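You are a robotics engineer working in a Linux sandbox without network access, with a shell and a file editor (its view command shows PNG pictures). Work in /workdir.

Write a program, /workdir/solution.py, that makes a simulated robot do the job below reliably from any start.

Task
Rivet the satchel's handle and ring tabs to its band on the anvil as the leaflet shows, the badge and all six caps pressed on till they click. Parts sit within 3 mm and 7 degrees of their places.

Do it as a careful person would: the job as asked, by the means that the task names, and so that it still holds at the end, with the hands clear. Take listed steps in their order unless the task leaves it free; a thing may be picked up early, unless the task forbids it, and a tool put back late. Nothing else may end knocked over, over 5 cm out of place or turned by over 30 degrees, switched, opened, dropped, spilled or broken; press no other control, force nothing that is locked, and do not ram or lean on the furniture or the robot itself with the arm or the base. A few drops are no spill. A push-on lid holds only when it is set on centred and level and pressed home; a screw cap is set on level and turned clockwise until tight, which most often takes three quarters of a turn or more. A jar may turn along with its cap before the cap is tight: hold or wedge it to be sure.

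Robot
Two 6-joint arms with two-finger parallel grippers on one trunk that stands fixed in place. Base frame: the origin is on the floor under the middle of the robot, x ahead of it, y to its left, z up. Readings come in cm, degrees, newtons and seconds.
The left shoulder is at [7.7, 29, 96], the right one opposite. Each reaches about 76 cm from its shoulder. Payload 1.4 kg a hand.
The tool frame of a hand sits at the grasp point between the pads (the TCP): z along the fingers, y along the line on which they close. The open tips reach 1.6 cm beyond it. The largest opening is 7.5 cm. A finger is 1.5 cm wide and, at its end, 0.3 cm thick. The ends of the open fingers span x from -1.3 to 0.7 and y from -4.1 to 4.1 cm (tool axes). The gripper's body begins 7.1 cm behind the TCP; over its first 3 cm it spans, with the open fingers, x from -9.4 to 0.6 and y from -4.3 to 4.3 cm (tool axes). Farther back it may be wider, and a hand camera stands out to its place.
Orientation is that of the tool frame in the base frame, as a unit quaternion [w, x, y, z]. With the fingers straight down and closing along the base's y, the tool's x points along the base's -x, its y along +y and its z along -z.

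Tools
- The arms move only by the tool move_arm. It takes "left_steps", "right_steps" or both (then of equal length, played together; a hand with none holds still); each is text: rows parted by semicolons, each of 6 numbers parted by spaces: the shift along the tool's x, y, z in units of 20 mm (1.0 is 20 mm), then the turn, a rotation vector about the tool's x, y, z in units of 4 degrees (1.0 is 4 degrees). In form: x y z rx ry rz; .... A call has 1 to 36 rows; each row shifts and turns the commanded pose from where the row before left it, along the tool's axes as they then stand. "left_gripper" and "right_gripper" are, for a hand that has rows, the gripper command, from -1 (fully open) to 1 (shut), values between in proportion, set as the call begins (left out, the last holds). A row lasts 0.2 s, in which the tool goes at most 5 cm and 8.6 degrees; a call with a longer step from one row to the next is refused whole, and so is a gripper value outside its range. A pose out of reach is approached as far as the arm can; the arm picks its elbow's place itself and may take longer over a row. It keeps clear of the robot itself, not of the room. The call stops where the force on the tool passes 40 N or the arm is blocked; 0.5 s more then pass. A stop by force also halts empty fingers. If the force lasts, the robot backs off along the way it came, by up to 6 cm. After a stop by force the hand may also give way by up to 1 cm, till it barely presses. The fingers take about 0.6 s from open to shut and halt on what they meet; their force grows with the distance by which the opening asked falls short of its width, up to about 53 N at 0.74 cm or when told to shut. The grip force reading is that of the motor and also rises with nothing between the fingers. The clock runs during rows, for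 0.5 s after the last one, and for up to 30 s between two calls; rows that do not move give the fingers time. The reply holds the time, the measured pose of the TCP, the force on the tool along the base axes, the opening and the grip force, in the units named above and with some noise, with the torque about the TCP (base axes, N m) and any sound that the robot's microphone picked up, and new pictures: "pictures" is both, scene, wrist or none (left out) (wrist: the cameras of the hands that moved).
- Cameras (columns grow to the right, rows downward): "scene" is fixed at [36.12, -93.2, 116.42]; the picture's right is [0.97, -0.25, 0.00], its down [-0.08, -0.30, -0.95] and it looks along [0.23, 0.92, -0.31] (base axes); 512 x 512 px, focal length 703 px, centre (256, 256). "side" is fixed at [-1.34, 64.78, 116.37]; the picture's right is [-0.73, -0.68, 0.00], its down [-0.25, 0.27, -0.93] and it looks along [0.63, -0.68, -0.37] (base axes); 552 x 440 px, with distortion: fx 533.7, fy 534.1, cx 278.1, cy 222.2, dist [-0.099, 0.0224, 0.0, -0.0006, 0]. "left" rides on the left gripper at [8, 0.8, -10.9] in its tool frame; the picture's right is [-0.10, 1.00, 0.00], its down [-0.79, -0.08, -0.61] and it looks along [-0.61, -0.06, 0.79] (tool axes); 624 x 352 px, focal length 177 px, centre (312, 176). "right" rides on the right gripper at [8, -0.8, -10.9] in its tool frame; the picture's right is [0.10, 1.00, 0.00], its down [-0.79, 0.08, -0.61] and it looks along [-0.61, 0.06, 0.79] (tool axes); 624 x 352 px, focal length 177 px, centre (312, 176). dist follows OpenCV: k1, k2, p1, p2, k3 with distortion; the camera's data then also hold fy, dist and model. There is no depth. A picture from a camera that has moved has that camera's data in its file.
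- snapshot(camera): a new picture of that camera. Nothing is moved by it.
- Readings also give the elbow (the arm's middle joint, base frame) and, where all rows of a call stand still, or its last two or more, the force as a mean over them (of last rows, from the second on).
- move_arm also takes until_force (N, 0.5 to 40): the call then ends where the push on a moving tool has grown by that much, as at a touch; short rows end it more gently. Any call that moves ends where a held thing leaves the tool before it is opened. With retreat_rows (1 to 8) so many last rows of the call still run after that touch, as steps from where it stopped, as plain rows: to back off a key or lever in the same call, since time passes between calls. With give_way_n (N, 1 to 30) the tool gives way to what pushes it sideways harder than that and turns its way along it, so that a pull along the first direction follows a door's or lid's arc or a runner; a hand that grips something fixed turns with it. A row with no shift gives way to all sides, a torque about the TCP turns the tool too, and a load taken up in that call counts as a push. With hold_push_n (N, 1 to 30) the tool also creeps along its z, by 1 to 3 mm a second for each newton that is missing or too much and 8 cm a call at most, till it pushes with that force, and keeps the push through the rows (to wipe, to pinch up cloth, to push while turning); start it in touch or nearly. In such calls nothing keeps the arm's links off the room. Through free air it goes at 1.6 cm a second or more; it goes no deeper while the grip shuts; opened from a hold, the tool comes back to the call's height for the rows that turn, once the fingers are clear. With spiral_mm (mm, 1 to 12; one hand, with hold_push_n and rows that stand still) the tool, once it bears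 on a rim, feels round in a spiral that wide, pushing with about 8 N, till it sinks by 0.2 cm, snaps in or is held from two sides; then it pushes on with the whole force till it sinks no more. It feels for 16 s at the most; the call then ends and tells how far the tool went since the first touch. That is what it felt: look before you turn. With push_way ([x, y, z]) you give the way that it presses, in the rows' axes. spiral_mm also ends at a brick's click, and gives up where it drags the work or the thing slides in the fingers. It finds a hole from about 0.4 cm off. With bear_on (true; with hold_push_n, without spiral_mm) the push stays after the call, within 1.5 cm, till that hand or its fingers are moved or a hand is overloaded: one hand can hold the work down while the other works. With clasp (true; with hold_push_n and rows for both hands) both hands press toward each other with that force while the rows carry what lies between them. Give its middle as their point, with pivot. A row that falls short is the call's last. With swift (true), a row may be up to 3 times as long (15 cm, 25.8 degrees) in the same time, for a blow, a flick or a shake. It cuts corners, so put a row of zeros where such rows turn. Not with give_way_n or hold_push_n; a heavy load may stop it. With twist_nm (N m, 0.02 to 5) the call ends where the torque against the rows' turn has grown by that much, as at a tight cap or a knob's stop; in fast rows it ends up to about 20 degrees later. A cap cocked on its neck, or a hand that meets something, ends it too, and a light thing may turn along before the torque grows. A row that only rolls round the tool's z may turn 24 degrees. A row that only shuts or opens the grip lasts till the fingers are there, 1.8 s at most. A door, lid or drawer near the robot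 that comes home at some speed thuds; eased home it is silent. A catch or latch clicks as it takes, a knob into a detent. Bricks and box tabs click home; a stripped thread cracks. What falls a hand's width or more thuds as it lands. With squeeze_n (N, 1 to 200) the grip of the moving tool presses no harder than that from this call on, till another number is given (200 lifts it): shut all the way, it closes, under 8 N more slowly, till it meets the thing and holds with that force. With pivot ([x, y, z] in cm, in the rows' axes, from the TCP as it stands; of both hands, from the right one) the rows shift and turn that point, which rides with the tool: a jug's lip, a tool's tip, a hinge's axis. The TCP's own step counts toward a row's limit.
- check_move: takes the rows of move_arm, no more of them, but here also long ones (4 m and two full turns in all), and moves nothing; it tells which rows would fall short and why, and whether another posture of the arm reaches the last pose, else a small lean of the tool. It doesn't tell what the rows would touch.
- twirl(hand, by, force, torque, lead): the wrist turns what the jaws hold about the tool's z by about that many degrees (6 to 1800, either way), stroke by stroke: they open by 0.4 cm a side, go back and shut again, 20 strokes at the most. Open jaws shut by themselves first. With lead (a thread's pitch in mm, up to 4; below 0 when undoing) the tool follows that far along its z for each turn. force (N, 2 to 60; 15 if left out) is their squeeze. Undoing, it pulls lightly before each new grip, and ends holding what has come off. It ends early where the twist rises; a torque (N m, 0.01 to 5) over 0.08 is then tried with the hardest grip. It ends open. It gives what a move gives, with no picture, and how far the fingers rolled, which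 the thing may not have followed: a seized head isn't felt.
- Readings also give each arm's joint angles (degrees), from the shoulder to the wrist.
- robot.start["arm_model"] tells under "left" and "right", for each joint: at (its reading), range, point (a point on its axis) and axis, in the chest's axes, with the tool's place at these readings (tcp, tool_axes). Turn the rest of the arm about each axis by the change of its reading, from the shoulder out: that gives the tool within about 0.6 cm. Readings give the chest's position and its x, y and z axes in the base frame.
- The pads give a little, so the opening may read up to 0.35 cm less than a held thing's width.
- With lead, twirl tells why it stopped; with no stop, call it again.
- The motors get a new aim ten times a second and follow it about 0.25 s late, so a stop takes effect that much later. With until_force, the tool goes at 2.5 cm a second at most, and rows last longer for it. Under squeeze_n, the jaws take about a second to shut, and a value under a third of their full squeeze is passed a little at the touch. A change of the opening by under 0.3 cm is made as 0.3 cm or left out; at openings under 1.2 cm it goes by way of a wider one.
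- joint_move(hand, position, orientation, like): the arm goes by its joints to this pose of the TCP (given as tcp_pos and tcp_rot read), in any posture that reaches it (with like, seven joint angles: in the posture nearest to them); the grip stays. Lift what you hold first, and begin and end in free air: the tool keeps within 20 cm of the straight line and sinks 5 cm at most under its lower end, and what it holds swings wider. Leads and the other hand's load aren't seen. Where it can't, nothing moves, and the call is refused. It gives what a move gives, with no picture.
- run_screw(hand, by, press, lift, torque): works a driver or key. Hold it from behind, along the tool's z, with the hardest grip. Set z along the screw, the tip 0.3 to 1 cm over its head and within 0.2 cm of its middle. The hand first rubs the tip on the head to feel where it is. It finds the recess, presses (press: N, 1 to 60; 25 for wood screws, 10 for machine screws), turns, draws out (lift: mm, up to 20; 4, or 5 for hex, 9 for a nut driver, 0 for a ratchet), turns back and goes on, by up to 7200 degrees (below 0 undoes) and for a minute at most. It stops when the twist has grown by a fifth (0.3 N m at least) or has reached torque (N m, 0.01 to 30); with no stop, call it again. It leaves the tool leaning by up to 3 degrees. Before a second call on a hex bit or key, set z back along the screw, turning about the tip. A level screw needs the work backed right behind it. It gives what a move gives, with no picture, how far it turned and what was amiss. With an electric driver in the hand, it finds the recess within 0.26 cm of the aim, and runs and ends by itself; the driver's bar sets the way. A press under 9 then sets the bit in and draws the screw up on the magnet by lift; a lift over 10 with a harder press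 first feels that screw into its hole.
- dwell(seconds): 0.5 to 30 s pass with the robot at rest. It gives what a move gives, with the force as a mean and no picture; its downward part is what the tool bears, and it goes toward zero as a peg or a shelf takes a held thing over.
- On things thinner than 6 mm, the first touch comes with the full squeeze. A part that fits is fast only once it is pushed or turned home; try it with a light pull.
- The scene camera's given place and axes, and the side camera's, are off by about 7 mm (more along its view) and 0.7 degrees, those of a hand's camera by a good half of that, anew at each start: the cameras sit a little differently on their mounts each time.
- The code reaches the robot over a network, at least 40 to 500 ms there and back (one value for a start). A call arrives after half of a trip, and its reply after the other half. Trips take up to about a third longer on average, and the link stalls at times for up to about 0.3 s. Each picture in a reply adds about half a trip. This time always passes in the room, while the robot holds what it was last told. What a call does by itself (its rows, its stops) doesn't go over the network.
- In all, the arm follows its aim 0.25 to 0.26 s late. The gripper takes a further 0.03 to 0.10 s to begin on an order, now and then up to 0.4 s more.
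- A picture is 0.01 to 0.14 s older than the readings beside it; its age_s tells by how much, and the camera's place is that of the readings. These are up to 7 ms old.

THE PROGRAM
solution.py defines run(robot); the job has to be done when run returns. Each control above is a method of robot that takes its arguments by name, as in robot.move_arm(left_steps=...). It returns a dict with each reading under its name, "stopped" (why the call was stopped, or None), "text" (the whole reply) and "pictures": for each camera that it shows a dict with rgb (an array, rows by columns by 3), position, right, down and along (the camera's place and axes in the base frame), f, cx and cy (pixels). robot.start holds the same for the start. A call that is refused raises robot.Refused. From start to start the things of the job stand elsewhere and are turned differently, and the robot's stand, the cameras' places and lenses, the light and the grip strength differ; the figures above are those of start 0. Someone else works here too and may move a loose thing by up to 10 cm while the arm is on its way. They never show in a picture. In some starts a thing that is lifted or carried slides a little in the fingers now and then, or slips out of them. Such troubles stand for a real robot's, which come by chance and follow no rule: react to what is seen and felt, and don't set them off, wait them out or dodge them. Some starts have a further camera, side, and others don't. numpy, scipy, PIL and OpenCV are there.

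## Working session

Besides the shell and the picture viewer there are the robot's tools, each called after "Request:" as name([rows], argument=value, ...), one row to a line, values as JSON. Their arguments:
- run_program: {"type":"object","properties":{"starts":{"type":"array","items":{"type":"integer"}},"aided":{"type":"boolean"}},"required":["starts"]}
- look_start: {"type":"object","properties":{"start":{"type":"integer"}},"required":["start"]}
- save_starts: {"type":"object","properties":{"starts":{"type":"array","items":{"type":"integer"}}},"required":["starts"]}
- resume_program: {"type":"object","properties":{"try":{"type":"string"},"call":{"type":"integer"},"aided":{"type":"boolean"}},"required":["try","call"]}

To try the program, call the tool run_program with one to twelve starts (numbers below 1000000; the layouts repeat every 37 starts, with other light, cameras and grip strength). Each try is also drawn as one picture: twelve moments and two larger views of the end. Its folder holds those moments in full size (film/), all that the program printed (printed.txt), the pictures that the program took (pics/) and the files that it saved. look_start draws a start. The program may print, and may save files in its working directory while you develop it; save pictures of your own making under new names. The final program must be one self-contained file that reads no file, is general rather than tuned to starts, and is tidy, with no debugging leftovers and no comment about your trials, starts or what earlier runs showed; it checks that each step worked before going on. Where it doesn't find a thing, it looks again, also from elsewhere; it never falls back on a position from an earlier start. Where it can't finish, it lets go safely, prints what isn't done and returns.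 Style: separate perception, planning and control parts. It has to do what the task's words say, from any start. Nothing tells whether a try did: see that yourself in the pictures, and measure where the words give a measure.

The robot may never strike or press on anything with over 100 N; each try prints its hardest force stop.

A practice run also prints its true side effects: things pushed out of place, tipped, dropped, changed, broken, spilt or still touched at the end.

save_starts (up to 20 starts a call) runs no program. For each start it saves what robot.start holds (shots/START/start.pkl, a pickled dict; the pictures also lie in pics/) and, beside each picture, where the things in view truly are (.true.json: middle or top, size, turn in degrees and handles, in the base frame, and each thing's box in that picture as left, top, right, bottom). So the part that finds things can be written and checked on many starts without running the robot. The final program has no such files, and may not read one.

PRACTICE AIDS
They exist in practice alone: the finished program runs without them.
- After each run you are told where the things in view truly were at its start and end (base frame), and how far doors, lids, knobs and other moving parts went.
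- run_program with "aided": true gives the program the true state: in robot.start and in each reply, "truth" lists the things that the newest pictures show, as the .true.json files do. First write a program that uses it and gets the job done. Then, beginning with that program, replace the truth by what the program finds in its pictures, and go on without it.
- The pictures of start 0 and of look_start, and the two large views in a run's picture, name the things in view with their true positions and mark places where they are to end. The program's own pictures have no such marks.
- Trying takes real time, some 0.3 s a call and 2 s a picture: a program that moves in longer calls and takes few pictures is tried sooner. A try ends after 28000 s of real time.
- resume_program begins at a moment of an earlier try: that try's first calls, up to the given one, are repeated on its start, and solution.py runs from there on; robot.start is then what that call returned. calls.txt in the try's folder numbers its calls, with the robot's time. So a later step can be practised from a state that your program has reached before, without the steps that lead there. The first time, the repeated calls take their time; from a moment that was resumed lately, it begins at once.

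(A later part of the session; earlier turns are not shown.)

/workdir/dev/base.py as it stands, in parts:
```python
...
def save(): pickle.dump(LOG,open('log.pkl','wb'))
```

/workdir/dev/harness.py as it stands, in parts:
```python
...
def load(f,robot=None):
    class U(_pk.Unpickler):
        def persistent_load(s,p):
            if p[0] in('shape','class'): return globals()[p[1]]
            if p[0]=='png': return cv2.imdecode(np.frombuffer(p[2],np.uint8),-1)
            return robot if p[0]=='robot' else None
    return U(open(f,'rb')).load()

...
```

```bash
cd /workdir; cat src/60_job.py
```

```text
# =============================================================================================
# The job
# =============================================================================================

POST_TIP = POST_LENGTH - DIMPLE_DEPTH  # above the anvil's top

# How far a part sinks unforced when it has found its place, and how much of that proves it.
SINKINGS = {POST: (DIMPLE_DEPTH, 0.11), BADGE: (0.16, 0.07), CAP: (0.4, 0.2)}


class Unreachable(Trouble):
    """No hand gets at a part."""


class Hopeless(Exception):
    """The job cannot be finished."""


class Job:
    """Fills the slots in the leaflet's order, and checks each step before the next."""

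    PATIENCE, TIME_LIMIT = 24, 8000  # tries and recoveries for one step; seconds for them all

    def __init__(self, robot):
        self.hands = Hands(robot)
        self.snaps = 0  # how many had been heard when the last step was done
        self.steps = leaflet_steps()
        self.slots = [slot for step in self.steps for slot in step]
        self.scene = self.planner = None

    def report(self, setback):
        print("Setback at %.0f s: %s." % (self.hands.arm.reply["time_s"], setback))

    # ---- Knowing where the parts are

    def survey(self):
        views = self.hands.tour()
        self.scene = self.hands.scene = read_scene(views)
        self.planner = self.hands.planner = Planner(self.scene, [arm.eye for arm in self.hands.arms.values()])
        for place in self.planner.sweep_places():
            views += self.hands.look_round(self.planner.lookout(place), 2)
        self.scene.hints = []
        self.take_stock(views)
        recalibrate(self.scene, views)
        dump(dict(sc=self.scene, V=views), 'survey.pkl'); stock(self)  #D
        self.search(self.scene.anvil.place)

    def take_stock(self, views):
        """Looks in the views for all the missing parts, and closely at the doubtful ones."""
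        plan = Plan(views, self.scene.bench, [self.scene.anvil, *self.scene.placed])
        find_missing_parts(self.scene, plan)
        for _ in range(3):
            find_missing_rivets(self.scene, plan)
            if not self.scene.doubtful():
                break
            for body in self.scene.doubtful():
                self.examine(body)

    def search(self, place):
        """Looks for the missing parts, first round a place and then farther off, until all are found."""
        scene = self.scene
        places = [place, *sorted(self.planner.sweep_places(), key=lambda other: norm(other - place))]
        views, visited = [], []
        while places and len(visited) < 12 and not scene.complete():
            hints = [hint for hint in scene.hints if all(norm((hint - spot)[:2]) > 4 for spot in visited)]
            visited.append(hints[0] if hints else places.pop(0))
            views += self.hands.look_round(self.planner.lookout(visited[-1]), 3)
            if views:
                self.take_stock(views)
        if not scene.complete():
            self.take_stock(views + self.hands.tour())
        for body in sorted(scene.ghosts, key=scene.ghosts.get, reverse=True):
            if scene.ghosts[body] > 0.5 and scene.missing(body.shape):
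                scene.loose.append(body)
        scene.hints, scene.ghosts = [], {}
        stock(self)  #D

    def examine(self, body):
        """Looks closely at a loose small part, to be sure what it is and how it lies; tells whether it is there."""
        blockers, supports, unlikely = self.scene.standing(body), self.scene.supports(), self.scene.accounted_for(body)
        views = self.hands.look_round(body.middle, 3, [body])
        score, found = reidentify(body, views, blockers, supports, unlikely) if views else (min(body.certainty, 1), body)
        if score > 0.4 and found.shape is CAP and 35 < tilt_of(found.pose) < 140 and all(
                bore_shows(view, found) < 0.4 for view in views):
            views += self.hands.look_round(found.middle, 1, [body], found.pose[:3, 2])
            score, found = reidentify(found, views, blockers, supports, unlikely)
        print('EXAMINED', describe((min(body.certainty, 9), body)), '->', describe((score, found)), len(views), TR(self.hands.arm, found), 'call', self.hands.arm.robot.n)  #D
        self.scene.forget(body)
        score *= not doubles(found, blockers)
        if score > 0.7:
            self.scene.loose.append(found)
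        else:
            self.scene.ghosts.update({body: 0, found: score})
        return score > 0.7

    # ---- Moving the parts

    def relay(self, body, transfers):
        """Moves a part to another place on the table."""
        transfer = self.hands.first_possible(transfers)
        if transfer is None:
            raise Unreachable("no hand gets at a %s" % body.shape.name)
        print('RELAY', plan_text(body, transfer), 'tilt %.0f -> %.0f' % (tilt_of(body.pose), tilt_of(transfer.goal)))  #D
        self.hands.pick(body, transfer)
        self.release_slot(body)
        self.deposit()

    def deposit(self):
        """Sets the held part down at its goal on the table, and sees how it has come to rest."""
        body = self.hands.held
        self.hands.carry()
        self.hands.set_down()
        if body.shape in SMALL and not self.examine(body):
            self.search(body.place)

    def put_away(self):
        """Lays the held part aside."""
        hands, transfer = self.hands, self.hands.transfer
        hands.check_grip()
        self.release_slot(hands.held)
        options = self.planner.returns(hands.held, transfer.start, [transfer.grasp])
        transfer.goal = transfer.start
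        hands.transfer = hands.first_possible(option for option in options if option.eye is transfer.eye) or transfer
        self.deposit()

    def release_slot(self, body):
        """Counts a part as loose."""
        self.scene.forget(body)
        self.scene.loose.append(body)
        body.sunk = -np.inf
        for slot in self.slots:
            if slot.part is body:
                slot.part, slot.done = None, False

    def shift(self, body, attempt=0):
        """Stands a fallen part up, or moves an upright one to where it gets to its slots more easily."""
        goals = [goal for slot in self.slots if slot.shape is body.shape and not slot.done for goal in slot.goals(self.scene)]
        fallen = tilt_of(body.pose) > 35
        self.relay(body, self.planner.rightings(body, 5 + 8 * attempt) if fallen else self.planner.stopovers(body, goals))

    def free(self, body, attempt):
        """Shifts a part or, if no hand gets at it, the nearest other one that may be in the way."""
        gaps = {other: norm(apply(other.pose, other.shape.edges) - body.place).min()
                for other in self.scene.loose if other.shape in (*ROUND, *TALL) and other is not body}
        for each in [body, *sorted((other for other in gaps if gaps[other] < 7), key=gaps.get)]:
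            with contextlib.suppress(Unreachable):
                return self.shift(each, attempt)
        raise Trouble("no hand gets at a %s" % body.shape.name)

    def make_way(self):
        """Moves the parts that are in the way or would be hard to get at later, as far as that can be done now."""
        passed = []
        for _ in range(36):
            body = next((body for body in self.scene.loose if body.shape in (*TALL, *ROUND) and body not in passed), None)
            if body is None:
                return
            passed.append(body)
            earlier = itertools.takewhile(lambda slot: slot.shape is not body.shape, self.slots)
            walls = [Body(slot.shape, slot.goals(self.scene)[0]) for slot in earlier if slot.shape in (BAND, *TALL)]
            if self.planner.needs_moving(body, walls):
                with contextlib.suppress(Unreachable):
                    self.shift(body)

    def take_for(self, slot):
        """Takes up the part that suits the slot best, after moving it about if need be."""
        goals = slot.goals(self.scene)
        for attempt in range(7):
            parts = [slot.part] if slot.part else [body for body in self.scene.loose if body.shape is slot.shape]
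            upright = [body for body in parts if tilt_of(body.pose) <= 35]
            if not parts:
                self.search(self.scene.anvil.place)
                if all(body.shape is not slot.shape for body in self.scene.loose):
                    break
            elif not upright:
                self.free(parts[0], attempt)
            else:
                costs = self.planner.outlook(slot.shape, [body.pose for body in upright], goals)
                upright = [upright[k] for k in np.argsort(costs)[:3]]
                options = heapq.merge(*(self.planner.deliveries(body, goals) for body in upright), key=lambda t: t.cost)
                transfer = self.hands.first_possible(options)
                cost = transfer.cost - transfer.crowding if transfer else np.inf
                if cost > (30 if slot.shape is BADGE else 9):
                    stopover = next(self.planner.stopovers(upright[0], goals), None)
                    if transfer is None or attempt < 2 and stopover and stopover.cost + 4 < cost:
                        self.free(upright[0], attempt)
                        continue
                body = next(body for body in upright if body.pose is transfer.start)
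                print('PLAN', str(slot)[4:25], plan_text(body, transfer))  #D
                self.hands.pick(body, transfer)
                return self.release_slot(body)
        raise Trouble("no %s can be taken up" % slot.shape.name)

    def fit(self, slot):
        """Puts the held part in its slot and lets it go."""
        hands, body = self.hands, self.hands.held

        def above(height):
            return lambda: shifted(slot.home(self.scene, hands.transfer.goal), height * Z)

        hands.carry(self.planner.beside_posts(body, hands.transfer.goal) if slot.shape in (STRIP, BAND) else 0 * Z)
        if slot.shape in SINKINGS:
            depth, enough = SINKINGS[slot.shape]
            hands.insert(above(depth), slot.ends, depth, enough)
            if slot.shape is CAP:
                hands.press_held()
        else:
            hands.thread(above(POST_TIP - slot.height), slot.ends)
            lowest = above({STRIP: 0.6, BAND: 0.4}.get(slot.shape, 0.1))()
            if slot.shape is not TAB or hands.offsets(lowest, slot.ends)[:, 2].max() > 0.3:  # a tab drags its post along
                hands.arm.reach(hands.carrying(lowest))
        hands.let_go()
        self.scene.loose.remove(body)
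        self.scene.placed.append(body)
        slot.part, body.sunk = body, POST_HEAD if body.shape is POST else -np.inf

    # ---- Checking

    def look_at(self, slots):
        """Near views of the parts of neighbouring slots, or of both ends of a long one."""
        middle = np.mean([slot.along for slot in slots])
        places = [(middle, 3)] if slots[0].shape.radius < 5 else [(-9.6, 2), (9.6, 2)]
        views = [view for along, count in places for view in self.hands.look_round(
            self.scene.on_anvil(along, slots[0].height + 0.5)[:3, 3], count, [slot.part for slot in slots])]
        if not views:
            raise Trouble("%s cannot be looked at" % slots[0])
        return views

    def inspect(self, slots, views):
        """Returns those of the slots whose parts do not sit well."""
        homes = [slot.home(self.scene, slot.part.pose) for slot in slots]
        for slot, home in zip(slots, homes):
            slot.part.pose = home
        askew, lost = [], []
        for slot, home in zip(slots, homes):
            there = measure(slot.part, home, views, self.scene.bodies())
            print(' RESULT', str(slot)[4:25], 'q %.2f' % slot.part.match, twist_between(home, slot.part.pose), TR(self.hands.arm, slot.part), 'call', self.hands.arm.robot.n)  #D
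            if not there:
                lost.append(slot.part)
            elif sits_well(slot.part, home, slot.ends):
                measure_level(slot.part, home, views, self.scene.bodies())
            else:
                askew.append(slot)
        if lost:
            raise Astray(lost, homes[0][:3, 3], "is not to be seen in its place")
        return askew

    def posts_stand(self, slot, views):
        """Whether all the posts show through the holes of this slot's part."""
        posts = [anchor.part for anchor in slot.anchors]
        for post in posts:
            measure_level(post, post.pose, views, self.scene.bodies())
        print(' POSTS', [gleams(post, views) for post in posts])  #D
        return all(gleams(post, views) for post in posts)

    def band_stays(self):
        """Whether the band, with all that is on it, is still on the anvil."""
        slot = next(slot for slot in self.slots if slot.shape is BAND)
        view = Watch(self.scene).add(self.hands.arm.view())
        return not belies(view, slot.part, self.scene.bodies(), 40) or measure(
            Body(BAND, slot.part.pose), slot.part.pose, self.look_at([slot]), self.scene.bodies(slot.part))

    # ---- The steps

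    def fill_slots(self, slots):
        for slot in slots:
            self.take_for(slot)
            self.fit(slot)

    def check(self, slots):
        """Tells whether the parts of a step are right; mends those that are not."""
        first = slots[0]
        if first.proud and self.hands.snaps > self.snaps:
            return True
        views = self.look_at(slots)
        askew = self.inspect(slots, views)
        if first.shape is STRIP and (askew or not self.posts_stand(first, views)):
            self.relay(first.part, self.planner.returns(first.part, first.part.pose, grasps_of(STRIP)))
            raise Trouble("the strip does not go over the posts")
        if first.proud and not askew and not self.hands.press_home(first.part):
            askew = slots
        for slot in askew:
            self.report("%s does not sit well" % slot)
        self.fill_slots(askew)
        return not askew

    def try_step(self, slots):
        if slots is self.steps[0] or slots[0].shape in (STRIP, HANDLE):
            self.make_way()
        self.fill_slots([slot for slot in slots if slot.part is None])
        if self.check(slots):
            if slots[0].proud and not self.band_stays():
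                for slot in self.slots:
                    slot.done = False
                raise Hopeless("the band has come off the anvil")
            self.snaps = self.hands.snaps
            for slot in slots:
                slot.done = True
                if slot.proud:
                    slot.part.pose = shifted(slot.home(self.scene, slot.part.pose), -slot.proud * Z)
                    self.scene.fast.append(slot.part)
            print('STEP DONE', slots[0], 'call', self.hands.arm.robot.n, 'real %.0f' % (_time.time() - T0))  #D

    def straighten(self, slot):
        """Turns a riveted ring tab back into line if it has been pushed round; tells whether it is in line."""
        tab, home = slot.part, slot.home(self.scene, slot.part.pose)
        for attempt in range(5):
            with contextlib.suppress(Trouble):
                self.hands.arm.lift(3)
                turn = measure_swivel(tab, home, self.look_at([slot]), self.scene.bodies())
                print(' SWIVEL', str(slot)[4:25], 'q %.2f' % tab.match, twist_between(home, tab.pose), TR(self.hands.arm, tab), 'call', self.hands.arm.robot.n)  #D
                if turn < YAW_LEEWAY + 0.5 * attempt:
                    return True
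                pinches = (each for each in self.planner.deliveries(tab, [home]) if each.grasp.width < 1)
                transfer = attempt < 4 and turn < np.inf and self.hands.first_possible(pinches)
                if transfer:
                    print('PLAN swivel', plan_text(tab, transfer))  #D
                    self.hands.swivel(tab, transfer)
        return False

    def recover(self, trouble):
        """Frees the hand, finds what has gone astray, and has the top layer on the anvil checked again."""
        self.report(trouble)
        self.planner.mishaps.append(self.hands.arm.fingers)
        self.hands.arm.lift(3)
        if isinstance(trouble, Astray):
            for body in trouble.bodies:
                self.release_slot(body)
                self.scene.forget(body)
        if self.hands.held:
            self.put_away()
        if not self.snaps:
            covers = [slot for slot in self.slots if slot.shape in (STRIP, BAND) and slot.part]
            for slot in covers[-1:] or self.slots:
                slot.done = False
        if isinstance(trouble, Astray):
            self.search(trouble.place)

    def begin(self):
        """Surveys the table, and anew if that is cut short."""
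        for _ in range(2):
            with contextlib.suppress(Trouble):
                return self.survey()
            print('SURVEY AGAIN')  #D
            self.hands.arm.lift(3)
        return self.survey()

    def work(self):
        self.begin()
        trouble, setbacks = None, collections.Counter()
        while not all(slot.done for slot in self.slots):
            step = next(step for step in self.steps if not all(slot.done for slot in step))
            try:
                if trouble:
                    self.recover(trouble)
                else:
                    self.try_step(step)
                trouble = None
            except Trouble as new:
                trouble = new
            setbacks[step[0]] += not step[0].done
            if not step[0].done and (setbacks[step[0]] > self.PATIENCE or self.hands.arm.reply["time_s"] > self.TIME_LIMIT):
                raise Hopeless(trouble or "%s does not stay in its place" % step[0])
        for slot in self.slots:
            if slot.shape is TAB:
                DEV_TURN(self, slot)  #D
                slot.done = self.straighten(slot)

    def leave(self):
        """Lets go of what is held and takes the hands away."""
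        for _ in range(3):
            with contextlib.suppress(Trouble):
                self.hands.arm.lift(3)
                if self.hands.held:
                    self.put_away()
                return self.hands.park()


def run(robot):
    robot = Recorder(robot)  #D
    job = Job(robot)
    try:
        job.work()
    except Exception as trouble:  # whatever it is, the hands have to let go and get clear
        print("Stopped: %s." % trouble)
        print(_tb.format_exc())  #D
    dump(dict(job=job), 'end.pkl')  #D
    job.leave()
    for slot in job.slots:
        if not slot.done:
            print("Not done: %s." % slot)
```

View /workdir/runs/066_start311/film.png

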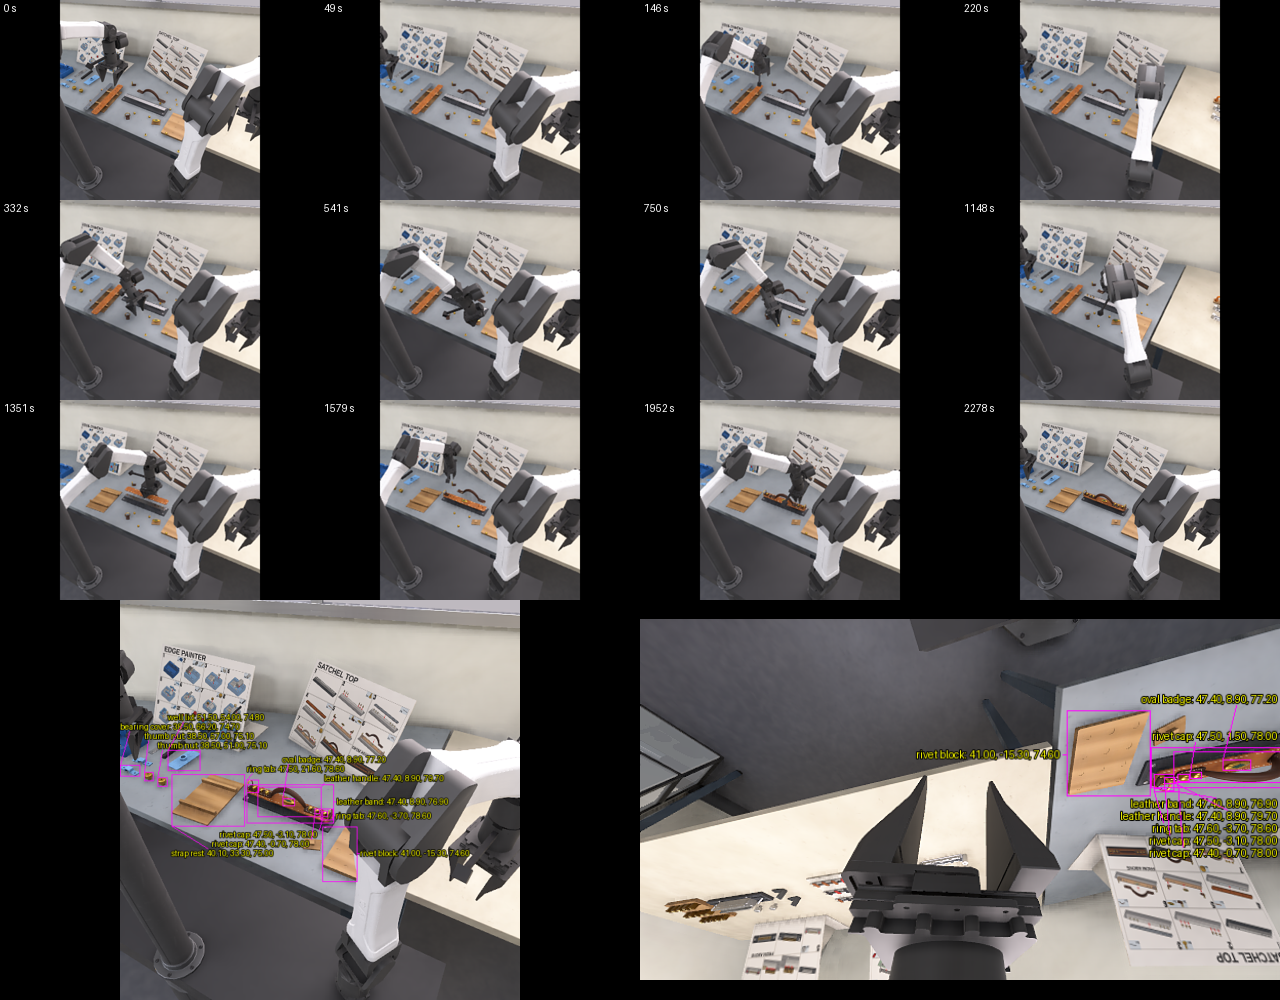

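```bash
cd /workdir; python3 -c "
from PIL import Image
for s in (300,302,311):
    print(Image.open(f'runs/066_start{s}/film.png').size)
"; ls runs/066_start310/pics | wc -l; ls runs/066_start310/pics | tail -5; cat src/22_parts.py
```

```text
(1280, 1000)
(1280, 1000)
(1280, 1000)
1508
994_left.png
997_right.json
997_right.png
999_right.json
999_right.png


# The things of the job, each with its origin in the middle of its underside.
POST_PLACES = np.array([-12.1, -9.6, -7.5, 7.5, 9.6, 12.1])  # along the anvil
ANVIL_PLATE, ANVIL_TOP, BLOCK_TOP, RACK_TOP, STAND_TOP = 0.8, 2.6, 1.2, 2.0, 1.4
DIMPLE_DEPTH, POST_HEAD, POST_LENGTH, PIN_LENGTH = 0.2, 0.15, 1.55, 0.3
STRIP_THICKNESS, BAND_THICKNESS, FOOT_THICKNESS = 0.15, 0.3, 0.35
RING = 1.58  # from a tab's hole, which is its origin, to its ring

ANVIL = Shape("anvil", [
    Piece(prism(rectangle(14.87, 3.19, 0.1), 0, 0.6), DARK),
    Piece(prism(rectangle(14.09, 1.12), 0.6, 2.5)),
    Piece(prism(rectangle(14.09, 1.12, 0.15), 2.5), LIGHT, solid=False),
    *(Piece(prism(circle(0.36, x, y), 0.9), LIGHT, solid=False) for x in (-13.6, 13.6) for y in (-2.2, 2.2))])
BLOCK = Shape("rivet block", [Piece(prism(rectangle(6, 8, 0.2), 0, BLOCK_TOP), RED)])
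RACK = Shape("rack", [
    Piece(prism(rectangle(8.9, 6.5), 0, 0.55), RED),
    *(Piece(prism(rectangle(0.45, 6.2) + (x, 0), 0.55, RACK_TOP), ANY) for x in (-5.55, 5.55))])
STAND = Shape("badge stand", [
    Piece(prism(rectangle(2.41, 1.81), 0, 0.37), RED), Piece(prism(rectangle(0.6, 0.5), 0.37, STAND_TOP))])
STRIP = Shape("strip", [
    Piece(prism(rectangle(13.4, 1.39, 0.6), 0, STRIP_THICKNESS), ANY),
    *holes(POST_PLACES, 0.285, STRIP_THICKNESS, ANY)])
BAND = Shape("band", [
    Piece(prism(rectangle(14.2, 2.03, 1.05), 0, BAND_THICKNESS), TAN),
    *holes(POST_PLACES, 0.28, BAND_THICKNESS, DARK), *holes((-1.1, 1.1), 0.2, BAND_THICKNESS, DARK)])
BADGE = Shape("badge", [
    Piece(np.vstack([prism(circle(1, count=24) * (1.98, 0.89), 0, 0.38), prism(circle(1, count=24) * (1.7, 0.7), 0.55)])),
    Piece(prism(circle(1, count=4) * (1.33, 0.525), 0.56), DARK, solid=False),
    *(Piece(prism(circle(0.12, x, count=6), -PIN_LENGTH, 0)) for x in (-1.1, 1.1))])
# The badge's brass mirrors the band, so that its outline is of use only where nothing better shows.
OUTLINED_BADGE = Shape("badge", [Piece(BADGE.pieces[0].corners, GOLD), *BADGE.pieces[1:]])
POST = Shape("post", [
    Piece(turned((0.53, 0), (0.53, POST_HEAD)), GOLD),
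    Piece(turned((0.18, 0.05), (0.18, 1.36), (0.11, POST_LENGTH)), GOLD)])
CAP = Shape("cap", [Piece(turned((0.57, 0), (0.57, 0.65), (0.48, 0.8), (0.3, 0.89), (0.05, 0.93)), GOLD)])
ROUND, SMALL = (POST, CAP), (POST, CAP, BADGE)


def handle_pieces():
    run = np.linspace(-1, 1, 15)
    swell = np.cos(run * np.pi / 2)
    path = np.c_[6.26 * run + 0.49 * np.sin(run * np.pi), 4.46 * swell]
    feet = [Piece(prism(rectangle(2.49, 1.17, 0.6) + (x, 0), 0, FOOT_THICKNESS), BROWN) for x in (-8.09, 8.09)]
    return [*feet, *holes(POST_PLACES[1:5], 0.28, FOOT_THICKNESS, ANY), *tube(path, 0.475 + 0.385 * swell, BROWN)]


def tab_pieces():
    bow = np.radians(np.linspace(0, 180, 9))
    path = np.vstack([(1.33, 0.41), np.c_[1.33 * np.cos(bow), 1.53 + 1.3 * np.sin(bow)], (-1.33, 0.41)])
    ring = [Piece(apply(pose(RING * X, 90 * Z), piece.corners), GOLD) for piece in tube(path, [0.17] * 11, GOLD)]
    roll = Piece(apply(pose((RING, 0, 0.43), 90 * X), prism(circle(0.43), -1, 1)), BROWN)
    plate = Piece(prism(rectangle(1.26, 1.0, 0.4) + (0.34, 0), 0, FOOT_THICKNESS), BROWN)
    return [plate, *holes([0], 0.28, FOOT_THICKNESS, ANY), roll, *ring]


TALL = HANDLE, TAB = Shape("handle", handle_pieces()), Shape("ring tab", tab_pieces())


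# The hand's camera with its bracket, in the tool frame.
CAMERA = Shape("camera", [Piece([(x, y, z) for y in (-2, 2) for x, z in (
    (1, -10.4), (8.9, -10.2), (10.4, -12.1), (8.5, -13.6), (1, -13.6))])])


@functools.cache
def gripper(opening, with_camera=True):
    """The gripper in the tool frame."""
    body = list(itertools.product((-9.4, 1.0), (-4.6, 4.6), (-7.1, -16)))
    return Shape("gripper", [Piece(corners) for corners in finger_solids(opening) + [body]] + CAMERA.pieces * with_camera)


def filled(hand):
    """A gripper with the room between its fingers counted as part of it."""
    *fingers, body, camera = hand.pieces
    return Shape(hand.name, [Piece(np.vstack([a.corners, b.corners])) for a, b in zip(fingers[::2], fingers[1::2])]
                 + [body, camera])


LOOKING = 5.0  # the opening of a hand that only looks
LOOKING_HAND = filled(gripper(LOOKING))
```

```bash
cd /workdir; python3 - <<'E'
from PIL import Image, ImageDraw
import glob, json, os, re
print(json.load(open('runs/066_start310/pics/997_right.json')))
print(Image.open(sorted(glob.glob('runs/066_start300/film/*'))[-1]).size)
W=Image.new('RGB',(4*400,3*400))
for k,s in enumerate(range(300,312)):
    f=sorted(glob.glob(f'runs/066_start{s}/film/*'))[-1]
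    im=Image.open(f).convert('RGB'); w,h=im.size
    im=im.crop((w*0.17,h*0.2,w*0.83,h*0.86)).resize((400,400),Image.LANCZOS)
    ImageDraw.Draw(im).text((5,5),str(s),fill=(255,0,0))
    W.paste(im,(k%4*400,k//4*400))
W.save('tmp/ends_066.png')
E
```

```text
{'position': [54.9, -7.72, 84.8], 'right': [-0.7476, 0.6547, -0.112], 'down': [-0.0949, 0.0614, 0.9936], 'along': [0.6573, 0.7534, 0.0163], 'f': 176.9, 'cx': 312.0, 'cy': 176.0, 'age_s': 0.093}
(640, 400)
```

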